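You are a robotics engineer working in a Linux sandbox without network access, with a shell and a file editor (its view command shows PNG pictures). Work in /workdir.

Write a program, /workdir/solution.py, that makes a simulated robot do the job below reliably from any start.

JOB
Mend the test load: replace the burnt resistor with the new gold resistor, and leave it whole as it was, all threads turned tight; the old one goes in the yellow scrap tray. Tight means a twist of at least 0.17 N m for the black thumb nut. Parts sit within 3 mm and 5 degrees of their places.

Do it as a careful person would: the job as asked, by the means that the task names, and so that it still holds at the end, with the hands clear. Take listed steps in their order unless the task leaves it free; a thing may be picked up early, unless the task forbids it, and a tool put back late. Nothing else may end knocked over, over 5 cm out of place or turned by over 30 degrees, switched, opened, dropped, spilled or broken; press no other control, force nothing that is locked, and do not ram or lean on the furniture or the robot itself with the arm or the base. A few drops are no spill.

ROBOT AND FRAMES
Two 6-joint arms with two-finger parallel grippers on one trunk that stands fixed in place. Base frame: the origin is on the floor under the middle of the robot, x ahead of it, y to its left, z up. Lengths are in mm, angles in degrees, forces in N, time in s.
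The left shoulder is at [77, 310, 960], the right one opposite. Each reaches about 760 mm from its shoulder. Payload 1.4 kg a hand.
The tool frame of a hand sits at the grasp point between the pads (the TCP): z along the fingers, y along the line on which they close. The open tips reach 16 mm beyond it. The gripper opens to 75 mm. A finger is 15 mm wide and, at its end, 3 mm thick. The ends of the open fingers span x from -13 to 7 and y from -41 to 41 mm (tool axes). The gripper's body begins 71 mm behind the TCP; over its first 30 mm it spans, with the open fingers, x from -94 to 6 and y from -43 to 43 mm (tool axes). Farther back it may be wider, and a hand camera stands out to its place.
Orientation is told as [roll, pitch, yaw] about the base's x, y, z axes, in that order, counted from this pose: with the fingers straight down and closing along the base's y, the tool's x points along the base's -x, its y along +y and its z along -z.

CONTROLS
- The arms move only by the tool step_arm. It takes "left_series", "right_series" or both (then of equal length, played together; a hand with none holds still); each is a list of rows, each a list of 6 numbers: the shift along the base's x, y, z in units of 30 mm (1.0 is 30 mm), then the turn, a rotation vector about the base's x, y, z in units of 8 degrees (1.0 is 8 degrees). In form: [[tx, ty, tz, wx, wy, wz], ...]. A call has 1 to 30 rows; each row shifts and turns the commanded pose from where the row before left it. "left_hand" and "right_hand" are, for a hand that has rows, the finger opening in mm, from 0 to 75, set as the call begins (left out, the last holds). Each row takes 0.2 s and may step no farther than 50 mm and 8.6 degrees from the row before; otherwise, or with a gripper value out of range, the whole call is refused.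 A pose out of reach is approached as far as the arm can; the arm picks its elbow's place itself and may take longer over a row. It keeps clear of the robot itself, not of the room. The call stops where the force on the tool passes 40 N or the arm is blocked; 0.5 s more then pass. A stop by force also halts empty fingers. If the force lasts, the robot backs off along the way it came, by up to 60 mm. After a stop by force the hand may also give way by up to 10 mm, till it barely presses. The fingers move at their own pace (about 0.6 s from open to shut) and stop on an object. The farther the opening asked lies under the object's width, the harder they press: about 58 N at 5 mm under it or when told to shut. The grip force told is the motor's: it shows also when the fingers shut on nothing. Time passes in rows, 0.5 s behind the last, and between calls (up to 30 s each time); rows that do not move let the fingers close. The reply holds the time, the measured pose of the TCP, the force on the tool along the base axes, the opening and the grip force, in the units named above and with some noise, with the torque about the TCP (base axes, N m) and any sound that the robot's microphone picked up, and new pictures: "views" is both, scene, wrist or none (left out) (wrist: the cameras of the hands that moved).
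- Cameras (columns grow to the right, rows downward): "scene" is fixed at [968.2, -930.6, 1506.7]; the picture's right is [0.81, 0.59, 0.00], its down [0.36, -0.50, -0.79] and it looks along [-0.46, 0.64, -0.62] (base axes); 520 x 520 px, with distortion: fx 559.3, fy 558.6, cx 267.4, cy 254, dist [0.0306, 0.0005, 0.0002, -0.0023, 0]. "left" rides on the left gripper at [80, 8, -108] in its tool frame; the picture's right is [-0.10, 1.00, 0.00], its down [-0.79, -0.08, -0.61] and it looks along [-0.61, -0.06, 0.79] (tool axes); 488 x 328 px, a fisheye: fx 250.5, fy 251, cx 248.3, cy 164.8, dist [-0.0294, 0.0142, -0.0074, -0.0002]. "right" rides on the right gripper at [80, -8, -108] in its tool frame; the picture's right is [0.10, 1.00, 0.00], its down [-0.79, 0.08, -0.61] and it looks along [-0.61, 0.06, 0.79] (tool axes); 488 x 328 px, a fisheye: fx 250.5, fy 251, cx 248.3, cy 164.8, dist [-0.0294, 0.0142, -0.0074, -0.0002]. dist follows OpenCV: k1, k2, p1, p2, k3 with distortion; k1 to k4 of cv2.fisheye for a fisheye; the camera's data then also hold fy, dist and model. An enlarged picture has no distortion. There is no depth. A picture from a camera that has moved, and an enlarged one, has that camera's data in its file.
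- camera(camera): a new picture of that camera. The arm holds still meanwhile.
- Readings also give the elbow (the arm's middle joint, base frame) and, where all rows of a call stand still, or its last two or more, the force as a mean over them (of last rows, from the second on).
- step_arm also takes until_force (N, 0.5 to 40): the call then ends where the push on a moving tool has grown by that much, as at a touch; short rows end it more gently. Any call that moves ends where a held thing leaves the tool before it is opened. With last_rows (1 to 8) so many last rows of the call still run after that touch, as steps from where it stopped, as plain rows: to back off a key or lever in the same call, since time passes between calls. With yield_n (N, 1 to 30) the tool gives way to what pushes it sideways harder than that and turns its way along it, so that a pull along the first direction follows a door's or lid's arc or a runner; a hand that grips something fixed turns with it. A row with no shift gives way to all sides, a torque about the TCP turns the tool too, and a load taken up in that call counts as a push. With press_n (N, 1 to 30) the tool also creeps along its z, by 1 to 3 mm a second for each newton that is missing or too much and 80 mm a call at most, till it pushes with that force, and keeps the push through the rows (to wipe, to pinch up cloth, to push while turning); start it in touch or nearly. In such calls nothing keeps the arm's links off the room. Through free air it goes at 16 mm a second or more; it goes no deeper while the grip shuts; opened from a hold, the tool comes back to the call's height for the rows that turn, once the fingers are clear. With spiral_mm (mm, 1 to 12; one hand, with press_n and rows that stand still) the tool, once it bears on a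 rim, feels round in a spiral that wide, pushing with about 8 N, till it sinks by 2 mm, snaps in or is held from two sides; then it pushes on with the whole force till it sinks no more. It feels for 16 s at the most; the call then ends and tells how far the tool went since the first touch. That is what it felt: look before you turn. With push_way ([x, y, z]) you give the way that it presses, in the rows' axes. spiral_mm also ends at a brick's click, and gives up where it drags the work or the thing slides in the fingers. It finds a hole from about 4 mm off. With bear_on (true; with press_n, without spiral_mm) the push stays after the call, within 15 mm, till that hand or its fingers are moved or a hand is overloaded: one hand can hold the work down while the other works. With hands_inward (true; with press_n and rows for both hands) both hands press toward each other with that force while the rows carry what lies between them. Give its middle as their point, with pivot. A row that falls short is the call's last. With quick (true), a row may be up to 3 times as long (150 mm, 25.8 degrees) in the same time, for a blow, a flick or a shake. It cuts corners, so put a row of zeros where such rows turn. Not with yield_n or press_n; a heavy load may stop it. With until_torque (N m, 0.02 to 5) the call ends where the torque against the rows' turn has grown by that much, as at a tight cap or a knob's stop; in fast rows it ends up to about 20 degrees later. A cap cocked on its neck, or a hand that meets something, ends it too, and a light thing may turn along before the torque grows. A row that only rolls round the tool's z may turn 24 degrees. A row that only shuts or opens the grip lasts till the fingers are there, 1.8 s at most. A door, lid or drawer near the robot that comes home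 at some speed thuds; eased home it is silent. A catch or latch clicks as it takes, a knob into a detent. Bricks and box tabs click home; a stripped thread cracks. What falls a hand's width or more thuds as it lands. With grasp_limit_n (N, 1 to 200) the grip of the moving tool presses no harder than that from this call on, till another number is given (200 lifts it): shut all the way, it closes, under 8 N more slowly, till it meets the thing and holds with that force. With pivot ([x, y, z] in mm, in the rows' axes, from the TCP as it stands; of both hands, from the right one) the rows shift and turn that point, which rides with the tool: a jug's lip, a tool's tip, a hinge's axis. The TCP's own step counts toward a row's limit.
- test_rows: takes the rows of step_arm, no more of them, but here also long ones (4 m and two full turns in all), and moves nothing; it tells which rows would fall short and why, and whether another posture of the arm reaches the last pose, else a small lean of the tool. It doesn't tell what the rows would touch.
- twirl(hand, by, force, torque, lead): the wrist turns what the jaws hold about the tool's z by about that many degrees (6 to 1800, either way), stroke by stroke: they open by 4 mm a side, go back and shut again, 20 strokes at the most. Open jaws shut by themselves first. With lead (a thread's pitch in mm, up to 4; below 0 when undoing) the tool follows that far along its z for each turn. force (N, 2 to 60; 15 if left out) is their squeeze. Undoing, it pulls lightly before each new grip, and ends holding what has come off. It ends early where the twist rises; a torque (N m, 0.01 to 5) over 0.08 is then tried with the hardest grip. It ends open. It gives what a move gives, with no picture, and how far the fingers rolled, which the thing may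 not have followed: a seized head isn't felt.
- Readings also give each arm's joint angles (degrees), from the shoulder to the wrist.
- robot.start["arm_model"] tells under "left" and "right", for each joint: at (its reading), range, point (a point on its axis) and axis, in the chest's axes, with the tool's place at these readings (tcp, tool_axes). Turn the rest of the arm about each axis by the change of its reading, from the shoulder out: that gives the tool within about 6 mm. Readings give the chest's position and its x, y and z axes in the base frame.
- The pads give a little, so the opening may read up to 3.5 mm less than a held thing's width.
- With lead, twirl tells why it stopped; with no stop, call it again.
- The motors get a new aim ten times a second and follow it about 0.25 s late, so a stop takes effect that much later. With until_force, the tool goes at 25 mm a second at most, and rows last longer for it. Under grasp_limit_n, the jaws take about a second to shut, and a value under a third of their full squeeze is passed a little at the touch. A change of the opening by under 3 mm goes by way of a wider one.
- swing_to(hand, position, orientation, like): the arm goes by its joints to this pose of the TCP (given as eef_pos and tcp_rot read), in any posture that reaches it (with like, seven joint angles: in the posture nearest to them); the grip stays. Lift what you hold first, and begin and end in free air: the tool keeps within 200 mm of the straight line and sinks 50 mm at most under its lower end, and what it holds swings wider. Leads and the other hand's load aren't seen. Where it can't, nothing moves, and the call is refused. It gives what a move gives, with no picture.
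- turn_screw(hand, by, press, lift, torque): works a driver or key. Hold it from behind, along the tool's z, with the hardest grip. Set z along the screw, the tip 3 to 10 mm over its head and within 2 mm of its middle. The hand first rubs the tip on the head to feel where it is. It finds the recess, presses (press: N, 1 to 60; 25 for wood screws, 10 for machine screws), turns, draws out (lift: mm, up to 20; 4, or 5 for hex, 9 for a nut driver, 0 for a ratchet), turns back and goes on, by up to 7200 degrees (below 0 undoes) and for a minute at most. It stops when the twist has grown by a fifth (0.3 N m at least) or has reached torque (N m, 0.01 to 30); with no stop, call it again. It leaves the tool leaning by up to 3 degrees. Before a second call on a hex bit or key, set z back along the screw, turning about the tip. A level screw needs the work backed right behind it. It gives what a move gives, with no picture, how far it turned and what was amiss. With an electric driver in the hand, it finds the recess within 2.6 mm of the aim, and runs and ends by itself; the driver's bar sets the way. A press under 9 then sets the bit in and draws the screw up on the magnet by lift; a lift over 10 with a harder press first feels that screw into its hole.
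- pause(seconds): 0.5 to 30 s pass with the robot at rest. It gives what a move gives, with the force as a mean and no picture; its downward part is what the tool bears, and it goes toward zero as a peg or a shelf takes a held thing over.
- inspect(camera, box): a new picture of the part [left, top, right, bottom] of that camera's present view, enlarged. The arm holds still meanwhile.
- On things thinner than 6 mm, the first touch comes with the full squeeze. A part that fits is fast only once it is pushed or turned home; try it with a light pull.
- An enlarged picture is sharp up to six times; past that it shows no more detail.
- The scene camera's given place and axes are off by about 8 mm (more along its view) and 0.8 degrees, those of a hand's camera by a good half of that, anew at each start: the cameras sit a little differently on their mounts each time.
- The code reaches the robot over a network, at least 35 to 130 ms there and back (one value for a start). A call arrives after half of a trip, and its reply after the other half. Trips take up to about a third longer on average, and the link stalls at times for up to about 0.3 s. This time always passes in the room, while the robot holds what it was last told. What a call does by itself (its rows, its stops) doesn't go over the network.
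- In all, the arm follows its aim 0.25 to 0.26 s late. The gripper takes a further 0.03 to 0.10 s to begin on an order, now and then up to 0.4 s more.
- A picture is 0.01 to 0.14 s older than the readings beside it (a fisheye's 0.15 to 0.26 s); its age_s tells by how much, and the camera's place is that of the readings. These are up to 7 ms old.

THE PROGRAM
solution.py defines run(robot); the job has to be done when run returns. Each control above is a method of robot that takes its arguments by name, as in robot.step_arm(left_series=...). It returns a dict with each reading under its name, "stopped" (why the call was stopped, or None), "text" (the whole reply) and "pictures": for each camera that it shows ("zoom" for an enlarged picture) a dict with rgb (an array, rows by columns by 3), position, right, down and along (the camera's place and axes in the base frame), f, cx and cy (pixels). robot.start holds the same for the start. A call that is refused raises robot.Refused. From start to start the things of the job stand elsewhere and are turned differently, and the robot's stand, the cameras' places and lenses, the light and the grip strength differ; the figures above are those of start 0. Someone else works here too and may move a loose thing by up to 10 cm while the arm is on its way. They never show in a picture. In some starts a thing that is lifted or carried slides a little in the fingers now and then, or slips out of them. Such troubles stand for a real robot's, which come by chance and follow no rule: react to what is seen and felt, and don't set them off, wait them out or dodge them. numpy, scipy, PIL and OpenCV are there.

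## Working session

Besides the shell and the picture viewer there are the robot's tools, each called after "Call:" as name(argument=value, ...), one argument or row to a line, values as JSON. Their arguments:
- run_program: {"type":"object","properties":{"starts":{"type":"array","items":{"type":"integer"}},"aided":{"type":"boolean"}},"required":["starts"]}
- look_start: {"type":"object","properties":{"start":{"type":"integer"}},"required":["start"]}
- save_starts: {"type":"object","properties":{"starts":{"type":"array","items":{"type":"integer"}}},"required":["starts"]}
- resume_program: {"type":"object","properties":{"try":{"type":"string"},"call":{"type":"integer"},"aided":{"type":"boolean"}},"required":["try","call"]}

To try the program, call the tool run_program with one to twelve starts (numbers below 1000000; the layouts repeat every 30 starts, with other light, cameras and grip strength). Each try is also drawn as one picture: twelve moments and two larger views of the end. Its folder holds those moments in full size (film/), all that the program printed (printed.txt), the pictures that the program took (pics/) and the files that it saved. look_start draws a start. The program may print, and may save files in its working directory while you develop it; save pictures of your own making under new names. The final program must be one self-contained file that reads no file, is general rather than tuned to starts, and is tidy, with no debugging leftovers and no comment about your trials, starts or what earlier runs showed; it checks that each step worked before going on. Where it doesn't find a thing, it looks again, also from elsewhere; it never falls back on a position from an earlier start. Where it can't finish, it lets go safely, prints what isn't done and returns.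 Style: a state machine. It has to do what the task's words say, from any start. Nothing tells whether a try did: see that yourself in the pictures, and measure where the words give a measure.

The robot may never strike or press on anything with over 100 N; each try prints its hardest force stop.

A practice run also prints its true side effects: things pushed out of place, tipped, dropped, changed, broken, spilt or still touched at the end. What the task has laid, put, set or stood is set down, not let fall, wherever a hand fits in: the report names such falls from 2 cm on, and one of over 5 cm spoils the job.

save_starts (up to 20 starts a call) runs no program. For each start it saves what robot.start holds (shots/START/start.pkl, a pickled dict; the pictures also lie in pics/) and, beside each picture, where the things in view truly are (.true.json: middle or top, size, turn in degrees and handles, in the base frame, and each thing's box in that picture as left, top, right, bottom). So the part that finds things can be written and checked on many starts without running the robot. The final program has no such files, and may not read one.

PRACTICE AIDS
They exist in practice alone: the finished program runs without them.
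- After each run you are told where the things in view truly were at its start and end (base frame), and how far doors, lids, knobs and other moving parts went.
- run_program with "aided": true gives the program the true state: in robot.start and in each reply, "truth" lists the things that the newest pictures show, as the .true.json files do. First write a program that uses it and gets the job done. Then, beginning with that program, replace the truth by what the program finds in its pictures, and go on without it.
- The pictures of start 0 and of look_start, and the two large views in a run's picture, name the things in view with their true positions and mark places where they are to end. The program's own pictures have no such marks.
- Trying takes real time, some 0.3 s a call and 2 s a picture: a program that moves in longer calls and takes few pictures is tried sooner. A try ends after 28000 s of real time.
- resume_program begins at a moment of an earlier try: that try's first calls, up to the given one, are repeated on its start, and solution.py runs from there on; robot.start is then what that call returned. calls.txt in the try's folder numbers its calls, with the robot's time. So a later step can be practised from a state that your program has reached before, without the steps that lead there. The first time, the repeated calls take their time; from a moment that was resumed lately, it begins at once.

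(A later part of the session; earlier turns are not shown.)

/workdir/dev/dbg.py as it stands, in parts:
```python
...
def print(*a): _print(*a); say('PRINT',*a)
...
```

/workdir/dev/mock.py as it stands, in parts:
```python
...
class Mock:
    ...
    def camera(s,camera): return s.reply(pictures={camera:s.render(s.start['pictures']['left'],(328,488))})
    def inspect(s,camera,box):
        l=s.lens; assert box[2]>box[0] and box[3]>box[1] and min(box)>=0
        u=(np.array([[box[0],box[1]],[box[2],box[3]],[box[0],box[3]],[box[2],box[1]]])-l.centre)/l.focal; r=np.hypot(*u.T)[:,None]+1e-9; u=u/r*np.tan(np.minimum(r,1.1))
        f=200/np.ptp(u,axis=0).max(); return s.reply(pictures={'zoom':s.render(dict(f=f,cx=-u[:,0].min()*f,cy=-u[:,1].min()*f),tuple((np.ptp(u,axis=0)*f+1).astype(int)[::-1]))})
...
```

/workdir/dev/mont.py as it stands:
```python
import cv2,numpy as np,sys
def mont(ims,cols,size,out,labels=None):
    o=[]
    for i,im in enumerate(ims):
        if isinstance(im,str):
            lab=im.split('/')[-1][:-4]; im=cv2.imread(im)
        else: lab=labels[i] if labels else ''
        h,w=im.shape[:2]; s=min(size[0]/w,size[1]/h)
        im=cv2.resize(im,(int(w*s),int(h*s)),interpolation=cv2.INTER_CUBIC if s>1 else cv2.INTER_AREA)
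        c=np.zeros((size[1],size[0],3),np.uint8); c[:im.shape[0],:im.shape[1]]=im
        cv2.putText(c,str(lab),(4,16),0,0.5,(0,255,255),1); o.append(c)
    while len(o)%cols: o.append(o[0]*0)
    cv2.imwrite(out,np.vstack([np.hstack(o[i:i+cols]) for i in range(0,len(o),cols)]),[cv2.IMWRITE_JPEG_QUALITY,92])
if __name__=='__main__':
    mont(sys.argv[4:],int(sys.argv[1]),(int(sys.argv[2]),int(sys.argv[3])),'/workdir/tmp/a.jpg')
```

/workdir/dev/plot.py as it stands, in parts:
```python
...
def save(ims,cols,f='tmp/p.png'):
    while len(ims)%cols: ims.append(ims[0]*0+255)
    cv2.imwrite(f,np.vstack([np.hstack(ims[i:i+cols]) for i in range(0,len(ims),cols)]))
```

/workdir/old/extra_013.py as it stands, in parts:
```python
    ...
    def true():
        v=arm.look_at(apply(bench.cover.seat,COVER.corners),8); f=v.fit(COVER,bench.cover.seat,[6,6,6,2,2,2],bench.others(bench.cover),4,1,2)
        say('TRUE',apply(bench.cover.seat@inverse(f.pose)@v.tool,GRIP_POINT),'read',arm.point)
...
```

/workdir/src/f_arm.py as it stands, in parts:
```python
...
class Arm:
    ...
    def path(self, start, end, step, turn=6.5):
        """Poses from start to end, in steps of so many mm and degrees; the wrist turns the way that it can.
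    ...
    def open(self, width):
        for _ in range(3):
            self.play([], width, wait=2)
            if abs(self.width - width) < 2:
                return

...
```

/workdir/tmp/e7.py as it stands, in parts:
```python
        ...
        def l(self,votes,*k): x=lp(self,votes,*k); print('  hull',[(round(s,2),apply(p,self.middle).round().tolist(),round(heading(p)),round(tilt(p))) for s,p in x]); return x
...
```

```bash
cd /workdir && python3 - <<'E'
import pickle,glob,os,json
for d in sorted(glob.glob('/workdir/shots/*'),key=lambda s:int(os.path.basename(s))):
    n=int(os.path.basename(d)); s=pickle.load(open(d+'/start.pkl','rb'))
    leaf=None;case=None
    for f in glob.glob(d+'/pics/*.true.json'):
        t=json.load(open(f))
        t=t if isinstance(t,list) else t.get('things',t)
        for o in t:
            if 'leaflet' in o.get('name',''): leaf=o
            if 'cover' in o.get('name',''): case=o
    if n==4: print(leaf)
    g=lambda o:o and [v for k,v in o.items() if k not in('name','size','box','handles')]
    print(n,n%30,s['right_eef_pos'],g(leaf),g(case))
E
ls runs | grep -E "start(26|56|86|116|146|3|33|63|93|123|153)$"; cat dev/mk.sh; cat dev/extra.py; ls dev
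```

```text
0 0 [249.0, -114.5, 1027.8] None [[460.0, 0.0, 864.0], -90.0, 0, [852.0, 876.0]]
1 1 [281.3, -179.1, 1028.2] None [[410.0, -50.0, 864.0], -90.0, 0, [852.0, 876.0]]
2 2 [251.3, -105.2, 1028.5] None [[410.0, 0.0, 864.0], -90.0, 0, [852.0, 876.0]]
3 3 [257.2, -94.1, 1028.2] None [[410.0, 100.0, 864.0], -90.0, 0, [852.0, 876.0]]
{'name': 'test load leaflet', 'centre': [488.0, -409.0, 933.0], 'size': [420.0, 193.0, 265.0], 'yaw': -91.0, 'tilt': 0, 'foot_top_z': [800.0, 1065.0], 'box': [-23, 148, 127, 322]}
4 4 [307.4, -301.0, 884.3] [[488.0, -409.0, 933.0], -91.0, 0, [800.0, 1065.0]] [[510.0, 150.0, 864.0], -90.0, 0, [852.0, 876.0]]
5 5 [308.6, -299.5, 884.2] [[493.0, -453.0, 933.0], -92.0, 0, [800.0, 1065.0]] [[510.0, 100.0, 864.0], -90.0, 0, [852.0, 876.0]]
6 6 [308.0, -299.1, 884.2] [[428.0, -441.0, 933.0], -92.0, 0, [800.0, 1065.0]] [[460.0, 150.0, 864.0], -90.0, 0, [852.0, 876.0]]
7 7 [253.8, -105.3, 1028.0] None [[410.0, 0.0, 864.0], -90.0, 0, [852.0, 876.0]]
8 8 [238.2, -464.7, 1034.9] [[388.0, -417.0, 933.0], -89.0, 0, [800.0, 1065.0]] [[410.0, 150.0, 864.0], -90.0, 0, [852.0, 876.0]]
9 9 [281.5, -179.4, 1028.3] None [[460.0, 0.0, 864.0], -90.0, 0, [852.0, 876.0]]
10 10 [497.8, -299.7, 874.9] None [[360.0, 100.0, 864.0], -90.0, 0, [852.0, 876.0]]
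11 11 [248.1, -116.4, 1027.9] None [[410.0, 0.0, 864.0], -90.0, 0, [852.0, 876.0]]
12 12 [260.7, -80.3, 1027.7] None [[410.0, 100.0, 864.0], -90.0, 0, [852.0, 876.0]]
13 13 [259.8, -87.2, 1028.4] [[440.0, -474.0, 933.0], -94.0, 0, [800.0, 1065.0]] [[460.0, 50.0, 864.0], -90.0, 0, [852.0, 876.0]]
14 14 [497.0, -298.7, 886.1] [[344.0, -421.0, 933.0], -90.0, 0, [800.0, 1065.0]] [[360.0, 100.0, 864.0], -90.0, 0, [852.0, 876.0]]
15 15 [289.2, -169.1, 1028.0] [[388.0, -571.0, 933.0], -89.0, 0, [800.0, 1065.0]] [[410.0, 0.0, 864.0], -90.0, 0, [852.0, 876.0]]
16 16 [308.8, -301.0, 884.2] [[504.0, -429.0, 933.0], -90.0, 0, [800.0, 1065.0]] [[510.0, 150.0, 864.0], -90.0, 0, [852.0, 876.0]]
17 17 [303.5, -144.0, 1027.7] None [[410.0, 0.0, 864.0], -90.0, 0, [852.0, 876.0]]
18 18 [267.0, -81.6, 1027.4] None [[510.0, 100.0, 864.0], -90.0, 0, [852.0, 876.0]]
19 19 [252.1, -107.7, 1027.8] None [[460.0, 50.0, 864.0], -90.0, 0, [852.0, 876.0]]
20 20 [308.8, -300.9, 884.1] [[487.0, -433.0, 933.0], -88.0, 0, [800.0, 1065.0]] [[510.0, 100.0, 864.0], -90.0, 0, [852.0, 876.0]]
21 21 [498.5, -300.1, 874.7] None [[360.0, 100.0, 864.0], -90.0, 0, [852.0, 876.0]]
22 22 [238.5, -464.7, 1034.8] [[387.0, -382.0, 933.0], -89.0, 0, [800.0, 1065.0]] [[410.0, 150.0, 864.0], -90.0, 0, [852.0, 876.0]]
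23 23 [252.5, -106.8, 1028.4] None [[410.0, 0.0, 864.0], -90.0, 0, [852.0, 876.0]]
24 24 [291.0, -164.4, 1028.4] [[450.0, -514.0, 933.0], -89.0, 0, [800.0, 1065.0]] [[460.0, 0.0, 864.0], -90.0, 0, [852.0, 876.0]]
25 25 [309.2, -300.9, 884.1] [[480.0, -449.0, 933.0], -91.0, 0, [800.0, 1065.0]] [[510.0, 100.0, 864.0], -90.0, 0, [852.0, 876.0]]
26 26 [390.0, -222.5, 884.2] [[385.0, -483.0, 933.0], -89.0, 0, [800.0, 1065.0]] [[410.0, 100.0, 864.0], -90.0, 0, [852.0, 876.0]]
27 27 [260.0, -85.7, 1027.8] [[425.0, -420.0, 933.0], -90.0, 0, [800.0, 1065.0]] [[460.0, 100.0, 864.0], -90.0, 0, [852.0, 876.0]]
28 28 [308.6, -301.1, 884.2] [[429.0, -474.0, 933.0], -91.0, 0, [800.0, 1065.0]] [[460.0, 50.0, 864.0], -90.0, 0, [852.0, 876.0]]
29 29 [498.4, -299.5, 885.0] [[343.0, -432.0, 933.0], -89.0, 0, [800.0, 1065.0]] [[360.0, 150.0, 864.0], -90.0, 0, [852.0, 876.0]]
62 2 [296.3, -156.0, 1028.3] None [[410.0, 0.0, 864.0], -90.0, 0, [852.0, 876.0]]
63 3 [483.9, -196.7, 875.7] [[397.0, -454.0, 933.0], -89.0, 0, [800.0, 1065.0]] [[410.0, 100.0, 864.0], -90.0, 0, [852.0, 876.0]]
64 4 [307.7, -299.4, 884.4] [[488.0, -409.0, 933.0], -91.0, 0, [800.0, 1065.0]] [[510.0, 150.0, 864.0], -90.0, 0, [852.0, 876.0]]
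65 5 [308.5, -300.9, 884.2] [[493.0, -453.0, 933.0], -92.0, 0, [800.0, 1065.0]] [[510.0, 100.0, 864.0], -90.0, 0, [852.0, 876.0]]
66 6 [308.3, -299.2, 884.1] [[428.0, -441.0, 933.0], -92.0, 0, [800.0, 1065.0]] [[460.0, 150.0, 864.0], -90.0, 0, [852.0, 876.0]]
68 8 [238.2, -464.6, 1034.9] [[388.0, -417.0, 933.0], -89.0, 0, [800.0, 1065.0]] [[410.0, 150.0, 864.0], -90.0, 0, [852.0, 876.0]]
70 10 [497.8, -299.6, 884.9] None [[360.0, 100.0, 864.0], -90.0, 0, [852.0, 876.0]]
72 12 [260.3, -81.0, 1027.7] None [[410.0, 100.0, 864.0], -90.0, 0, [852.0, 876.0]]
73 13 [254.7, -99.9, 1028.2] [[440.0, -474.0, 933.0], -94.0, 0, [800.0, 1065.0]] [[460.0, 50.0, 864.0], -90.0, 0, [852.0, 876.0]]
74 14 [496.4, -301.4, 885.6] [[344.0, -421.0, 933.0], -90.0, 0, [800.0, 1065.0]] [[360.0, 100.0, 864.0], -90.0, 0, [852.0, 876.0]]
76 16 [309.3, -300.9, 884.0] [[504.0, -429.0, 933.0], -90.0, 0, [800.0, 1065.0]] [[510.0, 150.0, 864.0], -90.0, 0, [852.0, 876.0]]
78 18 [308.9, -301.1, 884.1] [[500.0, -483.0, 933.0], -90.0, 0, [800.0, 1065.0]] [[510.0, 100.0, 864.0], -90.0, 0, [852.0, 876.0]]
79 19 [250.3, -109.2, 1028.4] None [[460.0, 50.0, 864.0], -90.0, 0, [852.0, 876.0]]
80 20 [309.0, -301.0, 884.2] [[487.0, -433.0, 933.0], -88.0, 0, [800.0, 1065.0]] [[510.0, 100.0, 864.0], -90.0, 0, [852.0, 876.0]]
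81 21 [263.7, -76.3, 1026.7] None [[360.0, 100.0, 864.0], -90.0, 0, [852.0, 876.0]]
82 22 [238.9, -464.0, 1034.6] [[387.0, -382.0, 933.0], -89.0, 0, [800.0, 1065.0]] [[410.0, 150.0, 864.0], -90.0, 0, [852.0, 876.0]]
86 26 [389.4, -220.5, 884.6] [[385.0, -483.0, 933.0], -89.0, 0, [800.0, 1065.0]] [[410.0, 100.0, 864.0], -90.0, 0, [852.0, 876.0]]
87 27 [260.4, -85.2, 1027.9] [[425.0, -420.0, 933.0], -90.0, 0, [800.0, 1065.0]] [[460.0, 100.0, 864.0], -90.0, 0, [852.0, 876.0]]
88 28 [253.5, -104.2, 1028.1] [[429.0, -474.0, 933.0], -91.0, 0, [800.0, 1065.0]] [[460.0, 50.0, 864.0], -90.0, 0, [852.0, 876.0]]
89 29 [498.4, -299.6, 885.2] [[343.0, -432.0, 933.0], -89.0, 0, [800.0, 1065.0]] [[360.0, 150.0, 864.0], -90.0, 0, [852.0, 876.0]]
90 0 [281.0, -180.7, 1028.3] None [[460.0, 0.0, 864.0], -90.0, 0, [852.0, 876.0]]
91 1 [330.9, -272.6, 1028.2] None [[410.0, -50.0, 864.0], -90.0, 0, [852.0, 876.0]]
92 2 [279.4, -184.8, 1027.9] None [[410.0, 0.0, 864.0], -90.0, 0, [852.0, 876.0]]
93 3 [484.0, -195.6, 875.9] [[397.0, -454.0, 933.0], -89.0, 0, [800.0, 1065.0]] [[410.0, 100.0, 864.0], -90.0, 0, [852.0, 876.0]]
94 4 [307.2, -300.9, 884.2] [[488.0, -409.0, 933.0], -91.0, 0, [800.0, 1065.0]] [[510.0, 150.0, 864.0], -90.0, 0, [852.0, 876.0]]
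96 6 [308.4, -299.2, 884.2] [[428.0, -441.0, 933.0], -92.0, 0, [800.0, 1065.0]] [[460.0, 150.0, 864.0], -90.0, 0, [852.0, 876.0]]
98 8 [238.3, -464.8, 1034.8] [[388.0, -417.0, 933.0], -89.0, 0, [800.0, 1065.0]] [[410.0, 150.0, 864.0], -90.0, 0, [852.0, 876.0]]
100 10 [498.2, -299.5, 884.8] None [[360.0, 100.0, 864.0], -90.0, 0, [852.0, 876.0]]
102 12 [259.3, -89.5, 1028.3] [[397.0, -489.0, 933.0], -91.0, 0, [800.0, 1065.0]] [[410.0, 100.0, 864.0], -90.0, 0, [852.0, 876.0]]
103 13 [251.5, -106.0, 1028.5] [[440.0, -474.0, 933.0], -94.0, 0, [800.0, 1065.0]] [[460.0, 50.0, 864.0], -90.0, 0, [852.0, 876.0]]
104 14 [496.3, -301.3, 885.8] [[344.0, -421.0, 933.0], -90.0, 0, [800.0, 1065.0]] [[360.0, 100.0, 864.0], -90.0, 0, [852.0, 876.0]]
108 18 [309.2, -301.0, 883.9] [[500.0, -483.0, 933.0], -90.0, 0, [800.0, 1065.0]] [[510.0, 100.0, 864.0], -90.0, 0, [852.0, 876.0]]
109 19 [259.2, -88.9, 1028.1] None [[460.0, 50.0, 864.0], -90.0, 0, [852.0, 876.0]]
111 21 [261.3, -83.1, 1027.7] None [[360.0, 100.0, 864.0], -90.0, 0, [852.0, 876.0]]
112 22 [239.3, -463.2, 1034.5] [[387.0, -382.0, 933.0], -89.0, 0, [800.0, 1065.0]] [[410.0, 150.0, 864.0], -90.0, 0, [852.0, 876.0]]
114 24 [289.3, -165.8, 1028.3] [[450.0, -514.0, 933.0], -89.0, 0, [800.0, 1065.0]] [[460.0, 0.0, 864.0], -90.0, 0, [852.0, 876.0]]
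116 26 [259.6, -84.1, 1028.1] None [[410.0, 100.0, 864.0], -90.0, 0, [852.0, 876.0]]
117 27 [300.8, -242.6, 884.2] [[425.0, -420.0, 933.0], -90.0, 0, [800.0, 1065.0]] [[460.0, 100.0, 864.0], -90.0, 0, [852.0, 876.0]]
118 28 [258.2, -89.2, 1028.6] [[429.0, -474.0, 933.0], -91.0, 0, [800.0, 1065.0]] [[460.0, 50.0, 864.0], -90.0, 0, [852.0, 876.0]]
119 29 [497.8, -299.4, 874.9] [[343.0, -432.0, 933.0], -89.0, 0, [800.0, 1065.0]] [[360.0, 150.0, 864.0], -90.0, 0, [852.0, 876.0]]
014_start3
016_start3
018_start26
019_start56
022_start123
027_start146
027_start153
#!/bin/sh
cd /workdir; cat src/[a-z]_*.py dev/dbg.py > solution.py; python -c "import ast;ast.parse(open('solution.py').read())"
CAP=2600
an10.py
an11.py
an12.py
an13.py
an14.py
an15.py
an16.py
an17.py
an18.py
an19.py
an2.py
an20.py
an21.py
an22.py
an23.py
an24.py
an25.py
an26.py
an27.py
an30.py
an31.py
an32.py
an33.py
an34.py
an35.py
an36.py
an37.py
an38.py
an39.py
an40.py
an41.py
an42.py
an43.py
an44.py
an45.py
an46.py
an47.py
an48.py
an49.py
an6.py
an7.py
an8.py
an9.py
dbg.py
drops.py
e1.py
e2.py
e3.py
e4.py
e5.py
e6.py
ed.py
ev.sh
extra.py
extra_drops.py
extra_nutforce.py
lib.py
mall.sh
md.sh
mdrop.py
mk.sh
mock.py
mont.py
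o1.py
o2.py
o3.py
o4.py
o5.py
o6.py
o7.py
o8.py
o9.py
pf.py
plot.py
s1.py
sh.py
sl.sh
st.sh
tw.py
vlib.py
vs.py
xlib.py
```

```bash
cd /workdir && cat tmp/mont.py; awk '$1>=100 && $1<=185' runs/027_start145/calls.txt | awk '{printf "%s:%s:%s ", $1,$2,substr($4,1,4)}'; echo; grep -n "WRIST" -A8 src/b_shapes.py src/d_view.py src/e_chain.py | head -60; cat dev/dbg.py | head -80
```

```text
import sys,glob,os
from PIL import Image,ImageDraw
run=sys.argv[1]; want=list(map(int,sys.argv[2:]))
calls=[int(l.split()[0]) for l in open(f'runs/{run}/calls.txt') if l.split()[-1] in('inspect','camera')]
files=[f for f in sorted(glob.glob(f'runs/{run}/pics/*.png')) if not os.path.basename(f).startswith('000')]
print(len(calls),len(files)); m=dict(zip(calls,files))
W,H=420,300; cols=3
out=Image.new('RGB',(W*cols,H*((len(want)+cols-1)//cols)))
for i,n in enumerate(want):
    im=Image.open(m[n]).convert('RGB'); im.thumbnail((W,H)); ImageDraw.Draw(im).text((4,4),str(n),fill='yellow'); out.paste(im,(i%cols*W,i//cols*H))
out.save('tmp/a.jpg',quality=90)
100:201.3:step 101:202.2:step 102:203.2:step 103:204.1:step 104:205.1:step 105:206.1:step 106:207.1:step 107:208.0:step 108:209.0:step 109:209.9:step 110:211.1:step 111:212.7:step 112:214.4:step 113:214.5:insp 114:217.1:step 115:217.2:insp 116:217.4:insp 117:219.8:step 118:219.8:came 119:224.9:step 120:224.9:insp 121:226.1:step 122:226.1:insp 123:228.8:step 124:228.9:insp 125:231.6:step 126:231.7:insp 127:236.0:step 128:237.2:step 129:240.0:step 130:242.2:step 131:242.2:insp 132:243.2:step 133:247.0:step 134:249.2:step 135:253.0:step 136:255.2:step 137:259.1:step 138:261.4:step 139:265.1:step 140:267.3:step 141:267.3:insp 142:268.2:step 143:271.9:step 144:274.1:step 145:277.9:step 146:280.0:step 147:284.0:step 148:286.1:step 149:290.1:step 150:292.3:step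 151:292.3:insp 152:293.2:step 153:296.8:step 154:298.7:step 155:302.7:step 156:304.8:step 157:308.4:step 158:310.5:step 159:314.5:step 160:316.8:step 161:316.8:insp 162:317.7:step 163:321.5:step 164:323.6:step 165:327.2:step 166:329.4:step 167:333.3:step 168:335.6:step 169:339.3:step 170:341.5:step 171:341.5:insp 172:342.4:step 173:346.4:step 174:348.7:step 175:352.5:step 176:354.6:step 177:358.6:step 178:360.8:step 179:365.5:step 180:366.4:step 181:367.6:step 182:369.6:step 183:372.8:step 184:372.8:insp 185:373.0:insp 
src/b_shapes.py:128:WRIST = Shape([GRIPPER_BODY, CAMERA_BODY])
src/b_shapes.py-129-


# ---- dev-only logging
import pickle as _pk, time as _tm, os as _os, sys as _sys, glob as _glob, json as _json
DBG={'views':[],'calls':[],'fits':[]}
_G=globals(); CAP=1500
class _Spy:
    def __init__(s,r): s._r=r; s.n=0
    def __getattr__(s,k):
        a=getattr(s._r,k)
        if not callable(a) or k=='Refused': return a
        def f(**kw):
            if DBG.get('clock',0)>CAP or _os.path.exists('/workdir/tmp/ABORT') or _os.path.exists('ABORT'): raise RuntimeError('aborted')
            r=a(**kw); s.n+=1
            if 'truth' in r: DBG['truth']=r['truth']
            DBG['n']=s.n; DBG['clock']=r.get('clock',DBG.get('clock'))
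            DBG['calls'].append((k,kw,{a:b for a,b in r.items() if a not in('pictures','text')}))
            if r.get('stopped'): say('STOP',r['stopped'][:250])
            if r.get('heard'): say('SOUND',r['heard'],'|',[l for l in r['text'].split('\n') if 'heard' in l or 'sound' in l])
            return r
        return f
_log=open('log.txt','w')
def say(*a):
    np.set_printoptions(precision=2,suppress=True,linewidth=200)
    _print(f"[{DBG.get('n',0)} {DBG.get('clock',0)}]",*[round(float(x),2) if isinstance(x,(float,np.floating)) else x for x in a],file=_log,flush=True)
_print=print
def print(*a): _print(*a); say('PRINT',*a)
_view=Arm.view
def _v(self,picture):
    v=_view(self,picture); v.n=DBG.get('n',0)
    DBG['views'].append(dict(n=v.n,joints=v.joints,width=self.width,camera=v.camera,tool=v.tool,truth=DBG.get('truth')))
    return v
Arm.view=_v
def _name(shape):
    if len(shape.solids)>8: return 'case%d'%len(shape.solids)
    return next((n for n,s in _G.items() if s is shape and n.isupper()),'tips')
_fit=View.fit
def _f(self,shape,guess,spread,others=(),*a,**k):
    r=_fit(self,shape,guess,spread,others,*a,**k); name=_name(shape)
    DBG['fits'].append((getattr(self,'n',0),name,guess,r.pose,r.support,r.count,self.camera.copy(),spread,[(_name(s),p) for s,p in others],a,k))
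    say('  fit',name,r.pose[:3,3],rotvec(r.pose),'d',difference(guess,r.pose)[:3],'sup',r.support,r.count)
    return r
View.fit=_f
_drive=Arm.drive
def _p(self,plan,opening=None,**k):
    _drive(self,plan,opening,**k); f=_sys._getframe(1); who=[]
    while f and len(who)<2:
        if f.f_code.co_name!='play': who.append(f.f_code.co_name)
        f=f.f_back
    say('  ','.'.join(who[::-1]),'at',self.point.round(1),hand_angles(self.tool).round(),'err',difference(self.calibration.tool(self.aim),self.tool).round(1),'F',self.force,'M',self.moment,'w',self.width,self.squeeze)
Arm.drive=_p
def nuts_true(): return [(t['centre'],t.get('yaw'),t.get('tilt')) for t in DBG.get('truth') or [] if 'nut' in t['name']]
_tw=Swing.twist
def _t(self):
    r=_tw(self); say('   twist %.3f'%r,nuts_true()); return r
Swing.twist=_t
def _consts(): return {n:o for n,o in _G.items() if isinstance(o,(type,Shape)) and not n.startswith('_') or n.startswith('is_')}
class _P(_pk.Pickler):
    def persistent_id(s,o):
        if isinstance(o,_Spy): return 'robot'
        if isinstance(o,np.ndarray) and o.ndim==3 and o.shape[2]==4 and o.dtype==np.float32: return 'image'
        return s.ids.get(id(o))
class _U(_pk.Unpickler):
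    def persistent_load(s,k): return s.robot if k=='robot' else np.zeros((328,488,4),np.float32) if k=='image' else _G[k]
STATES=[n for n,f in vars(Job).items() if callable(f) and n not in('__init__','run','align','check_hold','hover','comes_free','takes_off','poised','leave_on_thread') and f.__code__.co_argcount==1]
def _wrap(n):
    f=getattr(Job,n)
    def g(self):
        say('STATE',n,'|',self.agenda[0].words,'tries',self.tries)
        _os.makedirs('ckpt',exist_ok=True)
        with open('ckpt/%04d_%s.pkl'%(DBG.get('n',0),n),'wb') as o:
            p=_P(o); p.ids={id(v):k for k,v in _consts().items()}; p.dump(self)
        if n=='finish': _pk.dump(DBG,open('dbg.pkl','wb')); say('TRUTH',[(t['name'][:9],t['centre'],t.get('yaw'),t.get('tilt')) for t in DBG.get('truth') or [] if 'centre' in t and any(w in t['name'] for w in('nut','resistor','sink','cover','case','kit board','tray'))])
        if _os.path.exists('/workdir/tmp/ABORT') or _os.path.exists('ABORT'): raise RuntimeError('aborted')
        return f(self)
    g.__name__=n; setattr(Job,n,g)
def true_of(part):
    key={'lef':'nut','rig':'nut','cov':'cover','hea':'sink','bur':'burnt','new':'gold','scr':'yellow'}[part.name[:3]]
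    T=DBG.get('truth') or []; c=[t['centre'] for t in T if t['name']=='test load case'] or [DBG.get('case',[0,0,0])]; DBG['case']=c[0]
    return [(np.subtract(t['centre'],[c[0][0],c[0][1],800]).tolist(),t['yaw'],t['tilt']) for t in T if key in t['name'] and 'centre' in t and not(t['centre'][2]==826 and key=='gold' and abs(abs(t['centre'][1]-c[0][1])-42)<3)]
```

```bash
cd /workdir && awk '$1>=470' runs/027_start146/calls.txt | awk '{printf "%s:%s:%s ", $1,$2,substr($4,1,4)}'; ls runs/027_start146/pics | tail -8
```

```text
470:769.0:insp 471:769.2:insp 472:770.4:step 473:771.5:step 474:772.5:step 475:773.5:step 476:774.6:step 477:775.6:step 478:776.7:step 479:777.7:step 480:783.0:step 481:784.0:step 482:785.9:step 483:786.1:insp 484:787.3:step 485:788.3:step 486:789.4:step 487:789.5:insp 488:791.2:step 489:792.2:step 490:793.5:step 491:795.1:step 492:799.8:step 493:799.9:insp 494:800.3:insp 495:805.3:step 496:805.4:insp 497:806.7:step 498:806.8:insp 499:810.7:step 500:810.9:insp 501:814.7:step 502:814.8:insp 503:821.5:step 504:822.8:step 505:827.6:step 506:830.7:step 507:830.8:insp 508:831.8:step 509:836.3:step 510:839.3:step 511:843.8:step 512:846.9:step 513:851.9:step 514:855.3:step 515:859.8:step 516:862.9:step 517:863.0:insp 518:864.1:step 519:868.7:step 520:871.8:step 521:876.5:step 522:879.5:step 523:884.0:step 524:887.1:step 525:891.8:step 526:894.9:step 527:895.0:insp 528:896.0:step 529:900.8:step 530:904.0:step 531:904.1:insp 532:904.4:insp 533:905.6:step 534:907.6:step 535:908.5:step 536:909.3:step 537:910.4:step 538:911.5:step 539:912.5:step 540:913.6:step 541:914.7:step 542:915.8:step 543:916.8:step 544:917.9:step 545:918.9:step 546:920.1:step 547:921.1:step 548:922.3:step 549:923.4:step 550:924.5:step 551:927.6:step 552:927.7:insp 553:928.7:step 554:929.8:step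 555:931.8:step 556:932.7:step 557:933.6:step 558:934.6:step 559:935.5:step 560:936.3:step 561:937.2:step 562:938.0:step 563:938.9:step 564:939.7:step 565:940.8:step 566:942.0:step 567:943.7:step 568:946.2:step 569:946.3:insp 570:949.0:step 571:949.1:insp 572:950.7:step 573:952.5:step 574:952.7:insp 575:954.7:step 576:955.7:step 577:956.8:step 578:957.9:step 579:960.3:step 580:961.4:step 581:962.4:step 582:963.5:step 583:964.9:step 584:965.1:insp 585:970.0:step 586:970.2:insp 587:972.0:step 588:972.1:insp 589:973.4:step 590:973.7:insp 591:977.6:step 592:977.7:insp 593:981.6:step 594:981.7:insp 595:988.4:step 596:988.6:insp 597:988.9:insp 598:990.9:step 599:992.7:step 600:992.8:insp 601:993.2:insp 602:993.5:insp 603:994.7:step 604:995.8:step 605:996.8:step 606:997.8:step 607:998.9:step 608:999.9:step 609:1001.1:step 610:1006.4:step 611:1007.4:step 612:1009.3:step 613:1009.4:insp 614:1010.6:step 615:1011.7:step 616:1012.8:step 617:1012.9:insp 618:1014.5:step 619:1015.6:step 620:1016.9:step 621:1018.5:step 622:1023.0:step 623:1023.2:insp 624:1023.6:insp 625:1028.5:step 626:1028.7:insp 627:1030.0:step 628:1030.1:insp 629:1034.0:step 630:1034.1:insp 631:1037.9:step 632:1038.1:insp 633:1044.5:step 634:1045.8:step 635:1050.5:step 636:1053.3:step 637:1053.5:insp 638:1054.5:step 639:1058.8:step 640:1061.6:step 641:1066.1:step 642:1069.0:step 643:1073.5:step 644:1076.3:step 645:1080.6:step 646:1083.4:step 647:1083.6:insp 648:1084.6:step 649:1089.0:step 650:1091.9:step 651:1096.4:step 652:1099.2:step 653:1103.9:step 654:1107.1:step 655:1111.4:step 656:1114.3:step 657:1114.4:insp 658:1115.4:step 659:1119.9:step 660:1122.8:step 661:1127.0:step 662:1129.9:step 663:1130.0:insp 664:1130.4:insp 665:1131.6:step 666:1133.6:step 667:1134.5:step 668:1135.3:step 669:1136.3:step 670:1137.4:step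 671:1138.5:step 672:1139.5:step 673:1140.6:step 674:1141.6:step 675:1142.7:step 676:1143.7:step 677:1144.8:step 678:1145.8:step 679:1146.7:step 680:1147.6:step 681:1148.5:step 682:1149.5:step 683:1150.8:step 684:1152.4:step 685:1156.3:step 702_zoom.json
702_zoom.png
712_zoom.json
712_zoom.png
718_zoom.json
718_zoom.png
719_zoom.json
719_zoom.png
```

```bash
cd /workdir && python3 tmp/mont.py 027_start145 122 124 126 131 141 151 161 171 184 && cp tmp/a.jpg tmp/b.jpg && python3 tmp/mont.py 027_start146 586 596 600 613 617 623 637 657 663 && sed -n 112,129p src/b_shapes.py; sed -n 80,140p dev/dbg.py
```

```text
161 161
162 162
    sections = ((16, -6, 2.5), (-15, -28, 6.5), (-71, -70, 24))
    return [Solid([[x, side * (width / 2 + y), z] for z, back, thick in pair for x in (6, back) for y in (0, thick)])
            for side in (-1, 1) for pair in (sections[:2], sections[1:])]


def fingertip_shape(width):
    """The edges that the camera sees of the fingers' ends, in the tool frame."""
    lines = (((5.5, 1.1, 16), (5.5, 2.0, 16), (1, 0, 1), .15), ((6, 2.56, 13), (6, 5.21, -2), (0, 1, 0), 1.5),
             ((3, -.28, 16), (-4, -.28, 16), (0, -1, 0), 1.4), ((-8, -.32, 13), (-16, -.68, 1.5), (0, -1, 0), 2.8))
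    half = np.array([0, width / 2, 0])
    return Shape([], [mirrored(edge(a + half, b + half, out, (.3, -.65, -.65, 0), step), ((1, 1), (1, -1)))
                      for a, b, out, step in lines])


GRIPPER_BODY = Prism(rectangle(-47, 0, 106, 120), -200, -62)
CAMERA_BODY = Solid(apply(pose([87, 8, -118], rot([0, -38, 0])), list(product((-17, 17), repeat=3))))
WRIST = Shape([GRIPPER_BODY, CAMERA_BODY])

    return [(np.subtract(t['centre'],[c[0][0],c[0][1],800]).tolist(),t['yaw'],t['tilt']) for t in T if key in t['name'] and 'centre' in t and not(t['centre'][2]==826 and key=='gold' and abs(abs(t['centre'][1]-c[0][1])-42)<3)]
def told(part): return None if part.place is None else (apply(part.place,part.middle).round(1),round(heading(part.place)),round(tilt(part.place)))
_mo=Bench.make_out
def _m(self,part,views,spot,reach):
    _os.makedirs('outs',exist_ok=True); true=true_of(part)
    with open('outs/%04d.pkl'%DBG['n'],'wb') as o:
        p=_P(o); p.ids={id(v):k for k,v in _consts().items()}; p.dump((self,part,views,spot,reach,true))
    r=_mo(self,part,views,spot,reach); say('OUT',part.name,spot,r and told(part),'TRUE',true); return r
Bench.make_out=_m
_see=Bench.see
def _s(self,part,*a):
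    try: r=_see(self,part,*a)
    except Setback: say('SEE fails',part.name,told(part),'held' if part.hold is not None else '','TRUE',true_of(part)); raise
    say('SEE',part.name,told(part),'held' if part.hold is not None else '','TRUE',true_of(part)); return r
Bench.see=_s
_cv=Bench.convinces
def _c(self,part,fit): r=_cv(self,part,fit); say('  convinces',part.name,bool(r),fit.support,fit.count); return r
Bench.convinces=_c
_cl=Bench.clues
def _k(self,part,view): r=_cl(self,part,view); say('CLUES',part.name,np.round(r).tolist(),self.balance); return r
Bench.clues=_k
_ap=Job.approach
def _a(self): w=self.way; say('WAY',w.cost,tuple(w.grip),hand_angles(w.place@inverse(w.hold)).round()); return _ap(self)
Job.approach=_a
START=int(_os.getcwd().split('start')[-1].split('_')[0]) if 'start' in _os.getcwd() else -1
if _os.path.exists('/workdir/dev/extra.py'): exec(open('/workdir/dev/extra.py').read())
for _n in STATES: _wrap(_n)
def run(robot):
    spy=_Spy(robot)
    try:
        if robot.start.get('clock',0)>0:
            path=open('/workdir/dev/resume.txt').read().strip(); u=_U(open(path,'rb')); u.robot=spy; job=u.load()
            n,state=_os.path.basename(path)[:-4].split('_',1); spy.n=DBG['n']=int(n)
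            first=[getattr(job,state)]; begin=job.begin
            job.begin=lambda: (delattr(job,'begin'),first[0])[1]
            job.run()
        else: Job(spy).run()
    except Exception:
        import traceback; t=traceback.format_exc(); say(t); print('CRASH',t[-300:])
    finally: _pk.dump(DBG,open('dbg.pkl','wb'))
```

View /workdir/tmp/b.jpg

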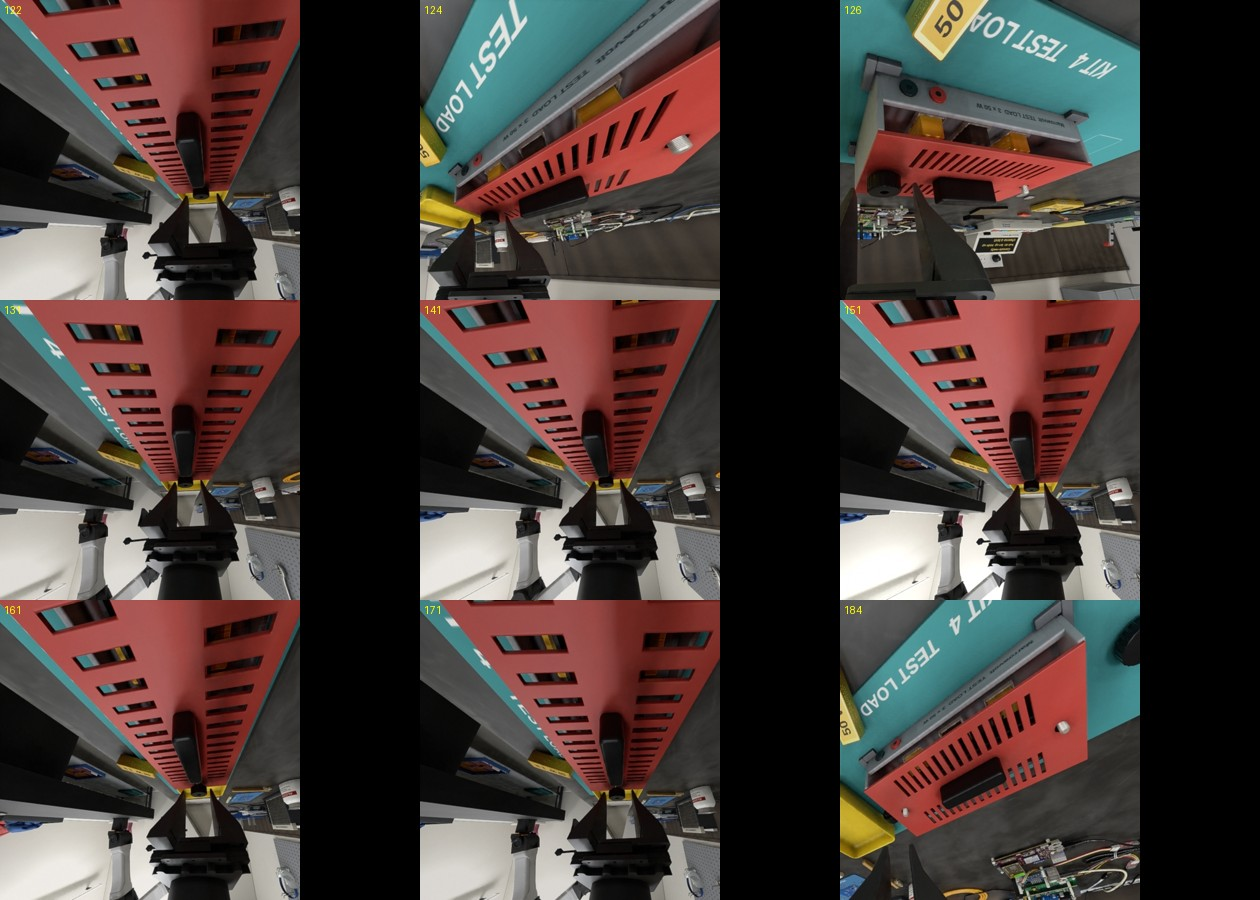

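View /workdir/tmp/a.jpg

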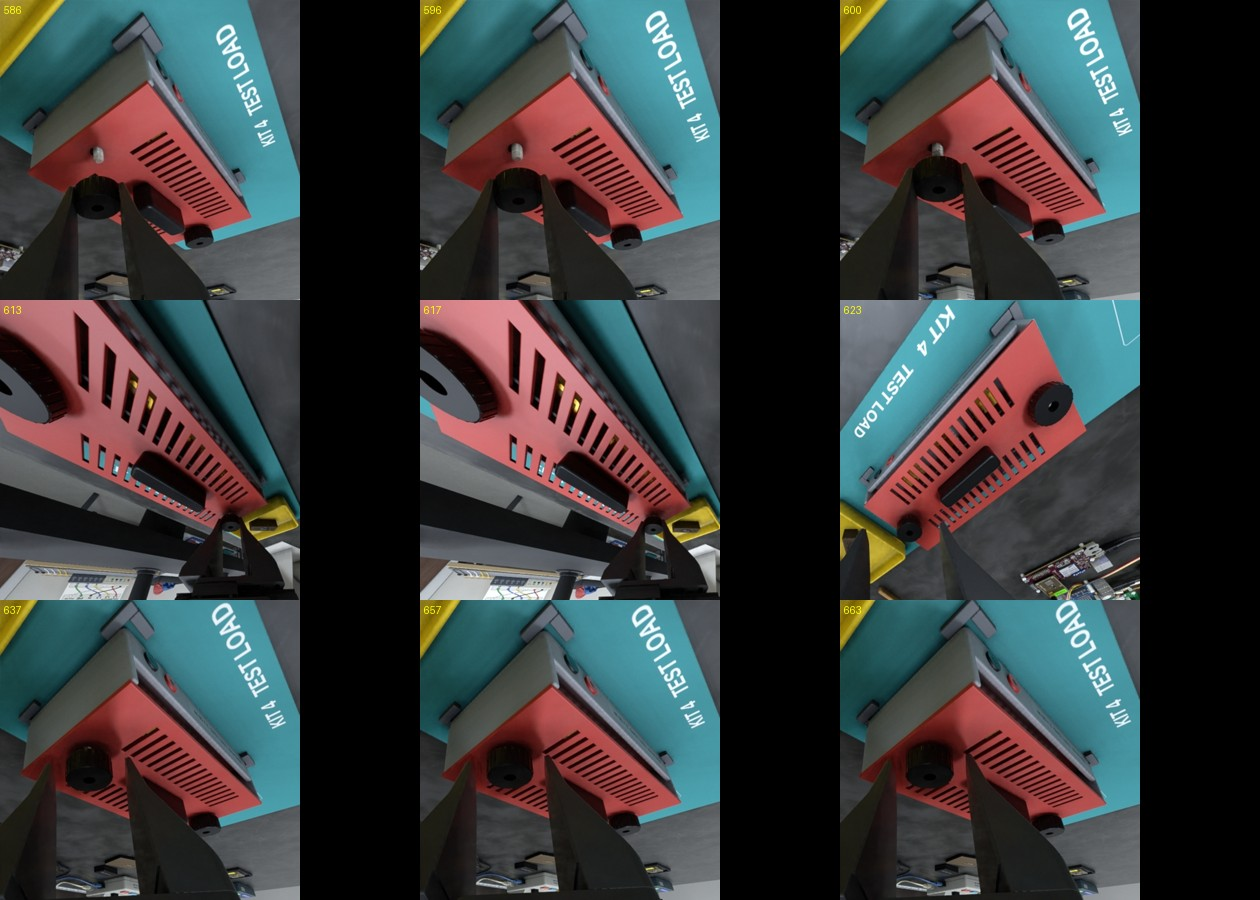

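```bash
cd /workdir && cat > tmp/crop.py <<'E'
import sys,glob,os
from PIL import Image,ImageDraw
run=sys.argv[1]; box=list(map(float,sys.argv[2].split(','))); want=list(map(int,sys.argv[3:]))
calls=[int(l.split()[0]) for l in open(f'runs/{run}/calls.txt') if l.split()[-1] in('inspect','camera')]
files=[f for f in sorted(glob.glob(f'runs/{run}/pics/*.png')) if not os.path.basename(f).startswith('000')]
m=dict(zip(calls,files)); W,H=620,480; cols=2
out=Image.new('RGB',(W*cols,H*((len(want)+cols-1)//cols)))
for i,n in enumerate(want):
    im=Image.open(m[n]).convert('RGB'); w,h=im.size
    im=im.crop((int(box[0]*w),int(box[1]*h),int(box[2]*w),int(box[3]*h))); k=min(W/im.width,H/im.height); im=im.resize((int(im.width*k),int(im.height*k)),Image.LANCZOS)
    ImageDraw.Draw(im).text((4,4),str(n),fill='yellow'); out.paste(im,(i%cols*W,i//cols*H))
out.save('tmp/a.jpg',quality=90)
E
python3 tmp/crop.py 027_start146 0,0,0.8,0.6 596 626 637 663
cat > solution.py <<'E'
import numpy as np
def show(tag,r):
    print(tag,r['left_eef_pos'],r['left_tcp_rot'],r['left_width'],r['left_grip_force'],r['left_wrist_force'],[(t['name'][:12],t['centre'],t.get('yaw'),t.get('tilt')) for t in r.get('truth') or [] if 'nut' in t['name'] or 'case' in t['name']])
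def run(robot):
    show('start',robot.start)
    show('cam',robot.camera(camera='left'))
    show('scene',robot.camera(camera='scene'))
    robot.inspect(camera='left',box=[170,110,330,240])
E
```

```text
(no output)
```

View /workdir/tmp/a.jpg

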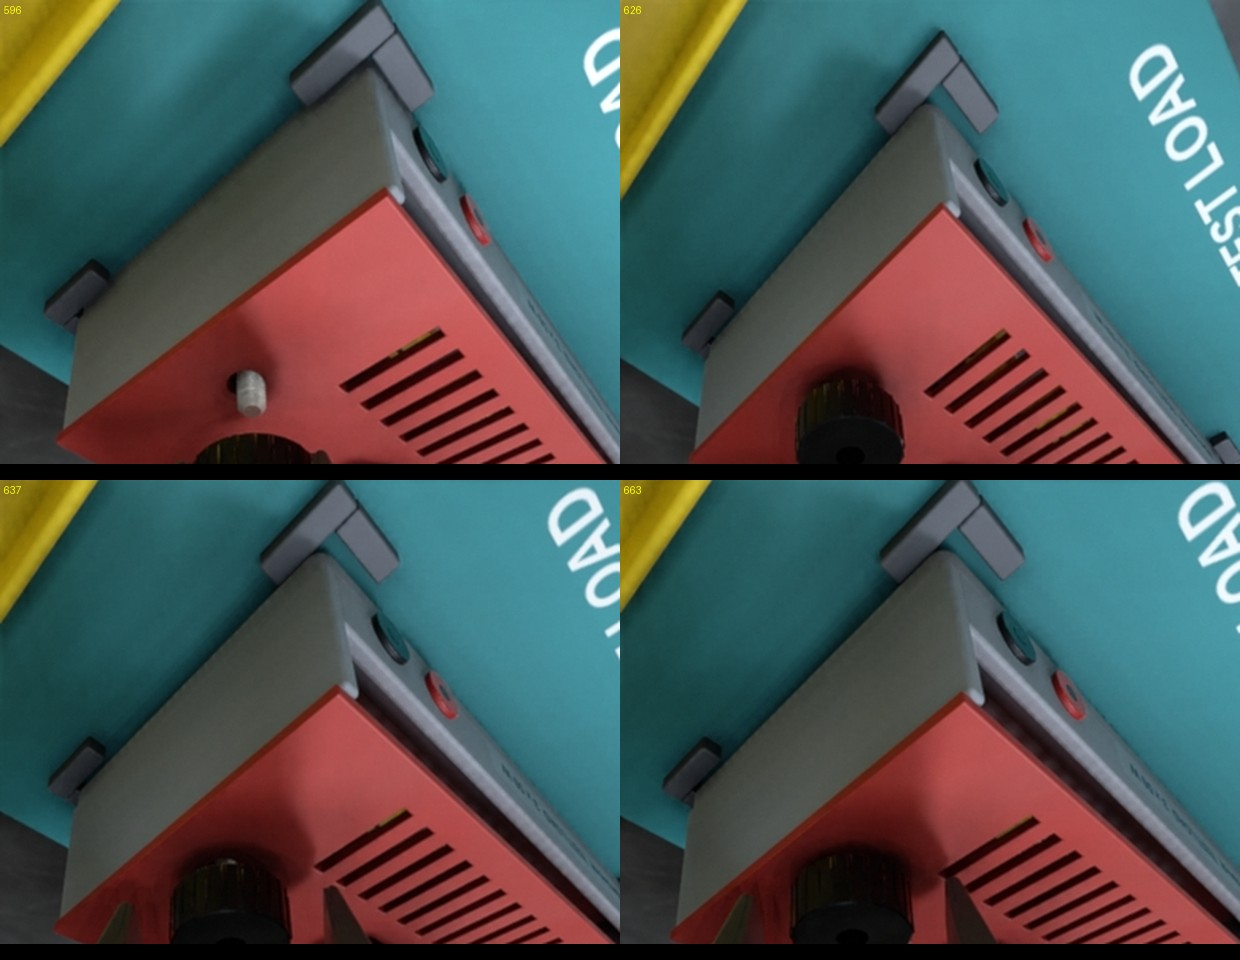

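Call:
resume_program(
  try="027_start145",
  call=177,
  aided=true,
)

```text
start 145: the program crashed; ended at 359 s after 1 calls; force stops 0; side effects: ld nut is still touched; picture: runs/028_start145/film.png
truly, at the start (base frame, mm): black heat sink middle [510.0, 100.0, 844.0], turned -90.0 degrees; red vented cover middle [510.0, 100.0, 864.0], turned -90.0 degrees; gold resistor middle [510.0, 142.0, 826.0], turned -90.0 degrees; gold resistor middle [410.0, 36.0, 817.0], turned 72.0 degrees; gold resistor middle [510.0, 58.0, 826.0], turned -90.0 degrees; black thumb nut middle [510.0, 172.0, 863.0], turned -90.0 degrees; black thumb nut middle [510.0, 28.0, 863.0], turned -90.0 degrees; burnt resistor middle [510.0, 100.0, 826.0], turned -90.0 degrees; scrap tray top [510.0, -75.0, 812.0], turned -90.0 degrees; test load leaflet middle [480.0, -449.0, 933.0], turned -91.0 degrees; yellow scrap tray middle [510.0, -75.0, 821.0], turned -90.0 degrees; test load case middle [510.0, 100.0, 835.0], turned -90.0 degrees; teal kit board middle [500.0, 100.0, 806.0], turned -90.0 degrees; flux pen middle [626.0, -285.0, 806.0], turned -88.0 degrees; blue heat mat middle [700.0, -285.0, 801.0], turned -90.0 degrees; blue repair board middle [705.0, -285.0, 804.0], turned -90.0 degrees
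truly, at the end (base frame, mm): black heat sink middle [509.0, 100.0, 844.0], turned -90.0 degrees; red vented cover middle [510.0, 100.0, 864.0], turned -90.0 degrees; gold resistor middle [509.0, 142.0, 826.0], turned -90.0 degrees; gold resistor middle [409.0, 36.0, 817.0], turned 71.0 degrees; gold resistor middle [509.0, 58.0, 826.0], turned -90.0 degrees; black thumb nut middle [510.0, 230.0, 815.0], turned 36.0 degrees; black thumb nut middle [513.0, 28.0, 871.0], turned -53.0 degrees; burnt resistor middle [509.0, 100.0, 826.0], turned -90.0 degrees; scrap tray top [510.0, -75.0, 812.0], turned -90.0 degrees; test load case middle [509.0, 100.0, 835.0], turned -90.0 degrees; teal kit board middle [500.0, 100.0, 806.0], turned -90.0 degrees; yellow scrap tray middle [510.0, -75.0, 821.0], turned -90.0 degrees; test load leaflet middle [480.0, -449.0, 933.0], turned -91.0 degrees; flux brush middle [681.0, -153.0, 806.0], turned -10.0 degrees; dark red radio development board middle [798.0, 105.0, 808.0], turned 2.0 degrees; radio module middle [824.0, 74.0, 817.0], turned 2.0 degrees
start [508.9, 30.6, 879.2] [6.6, -35.3, 13.3] 22.9 15.2 [-6.9, 5.7, -0.6] [('black thumb ', [510.0, 230.0, 815.0], 36.0, 0), ('black thumb ', [513.0, 28.0, 871.0], -53.0, 1), ('test load ca', [509.0, 100.0, 835.0], -90.0, 0)]
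Traceback (most recent call last):
  File "solution.py", line 6, in run
    show('cam',robot.camera(camera='left'))
    ~~~~^^^^^^^^^^^^^^^^^^^^^^^^^^^^^^^^^^^
  File "solution.py", line 3, in show
    print(tag,r['left_eef_pos'],r['left_tcp_rot'],r['left_width'],r['left_grip_force'],r['left_wrist_force'],[(t['name'][:12],t['centre'],t.get('yaw'),t.get('tilt')) for t in r.get('truth') or [] if 'nut' in t['name'] or 'case' in t['name']])
              ~^^^^^^^^^^^^^^^^
KeyError: 'left_eef_pos'
```

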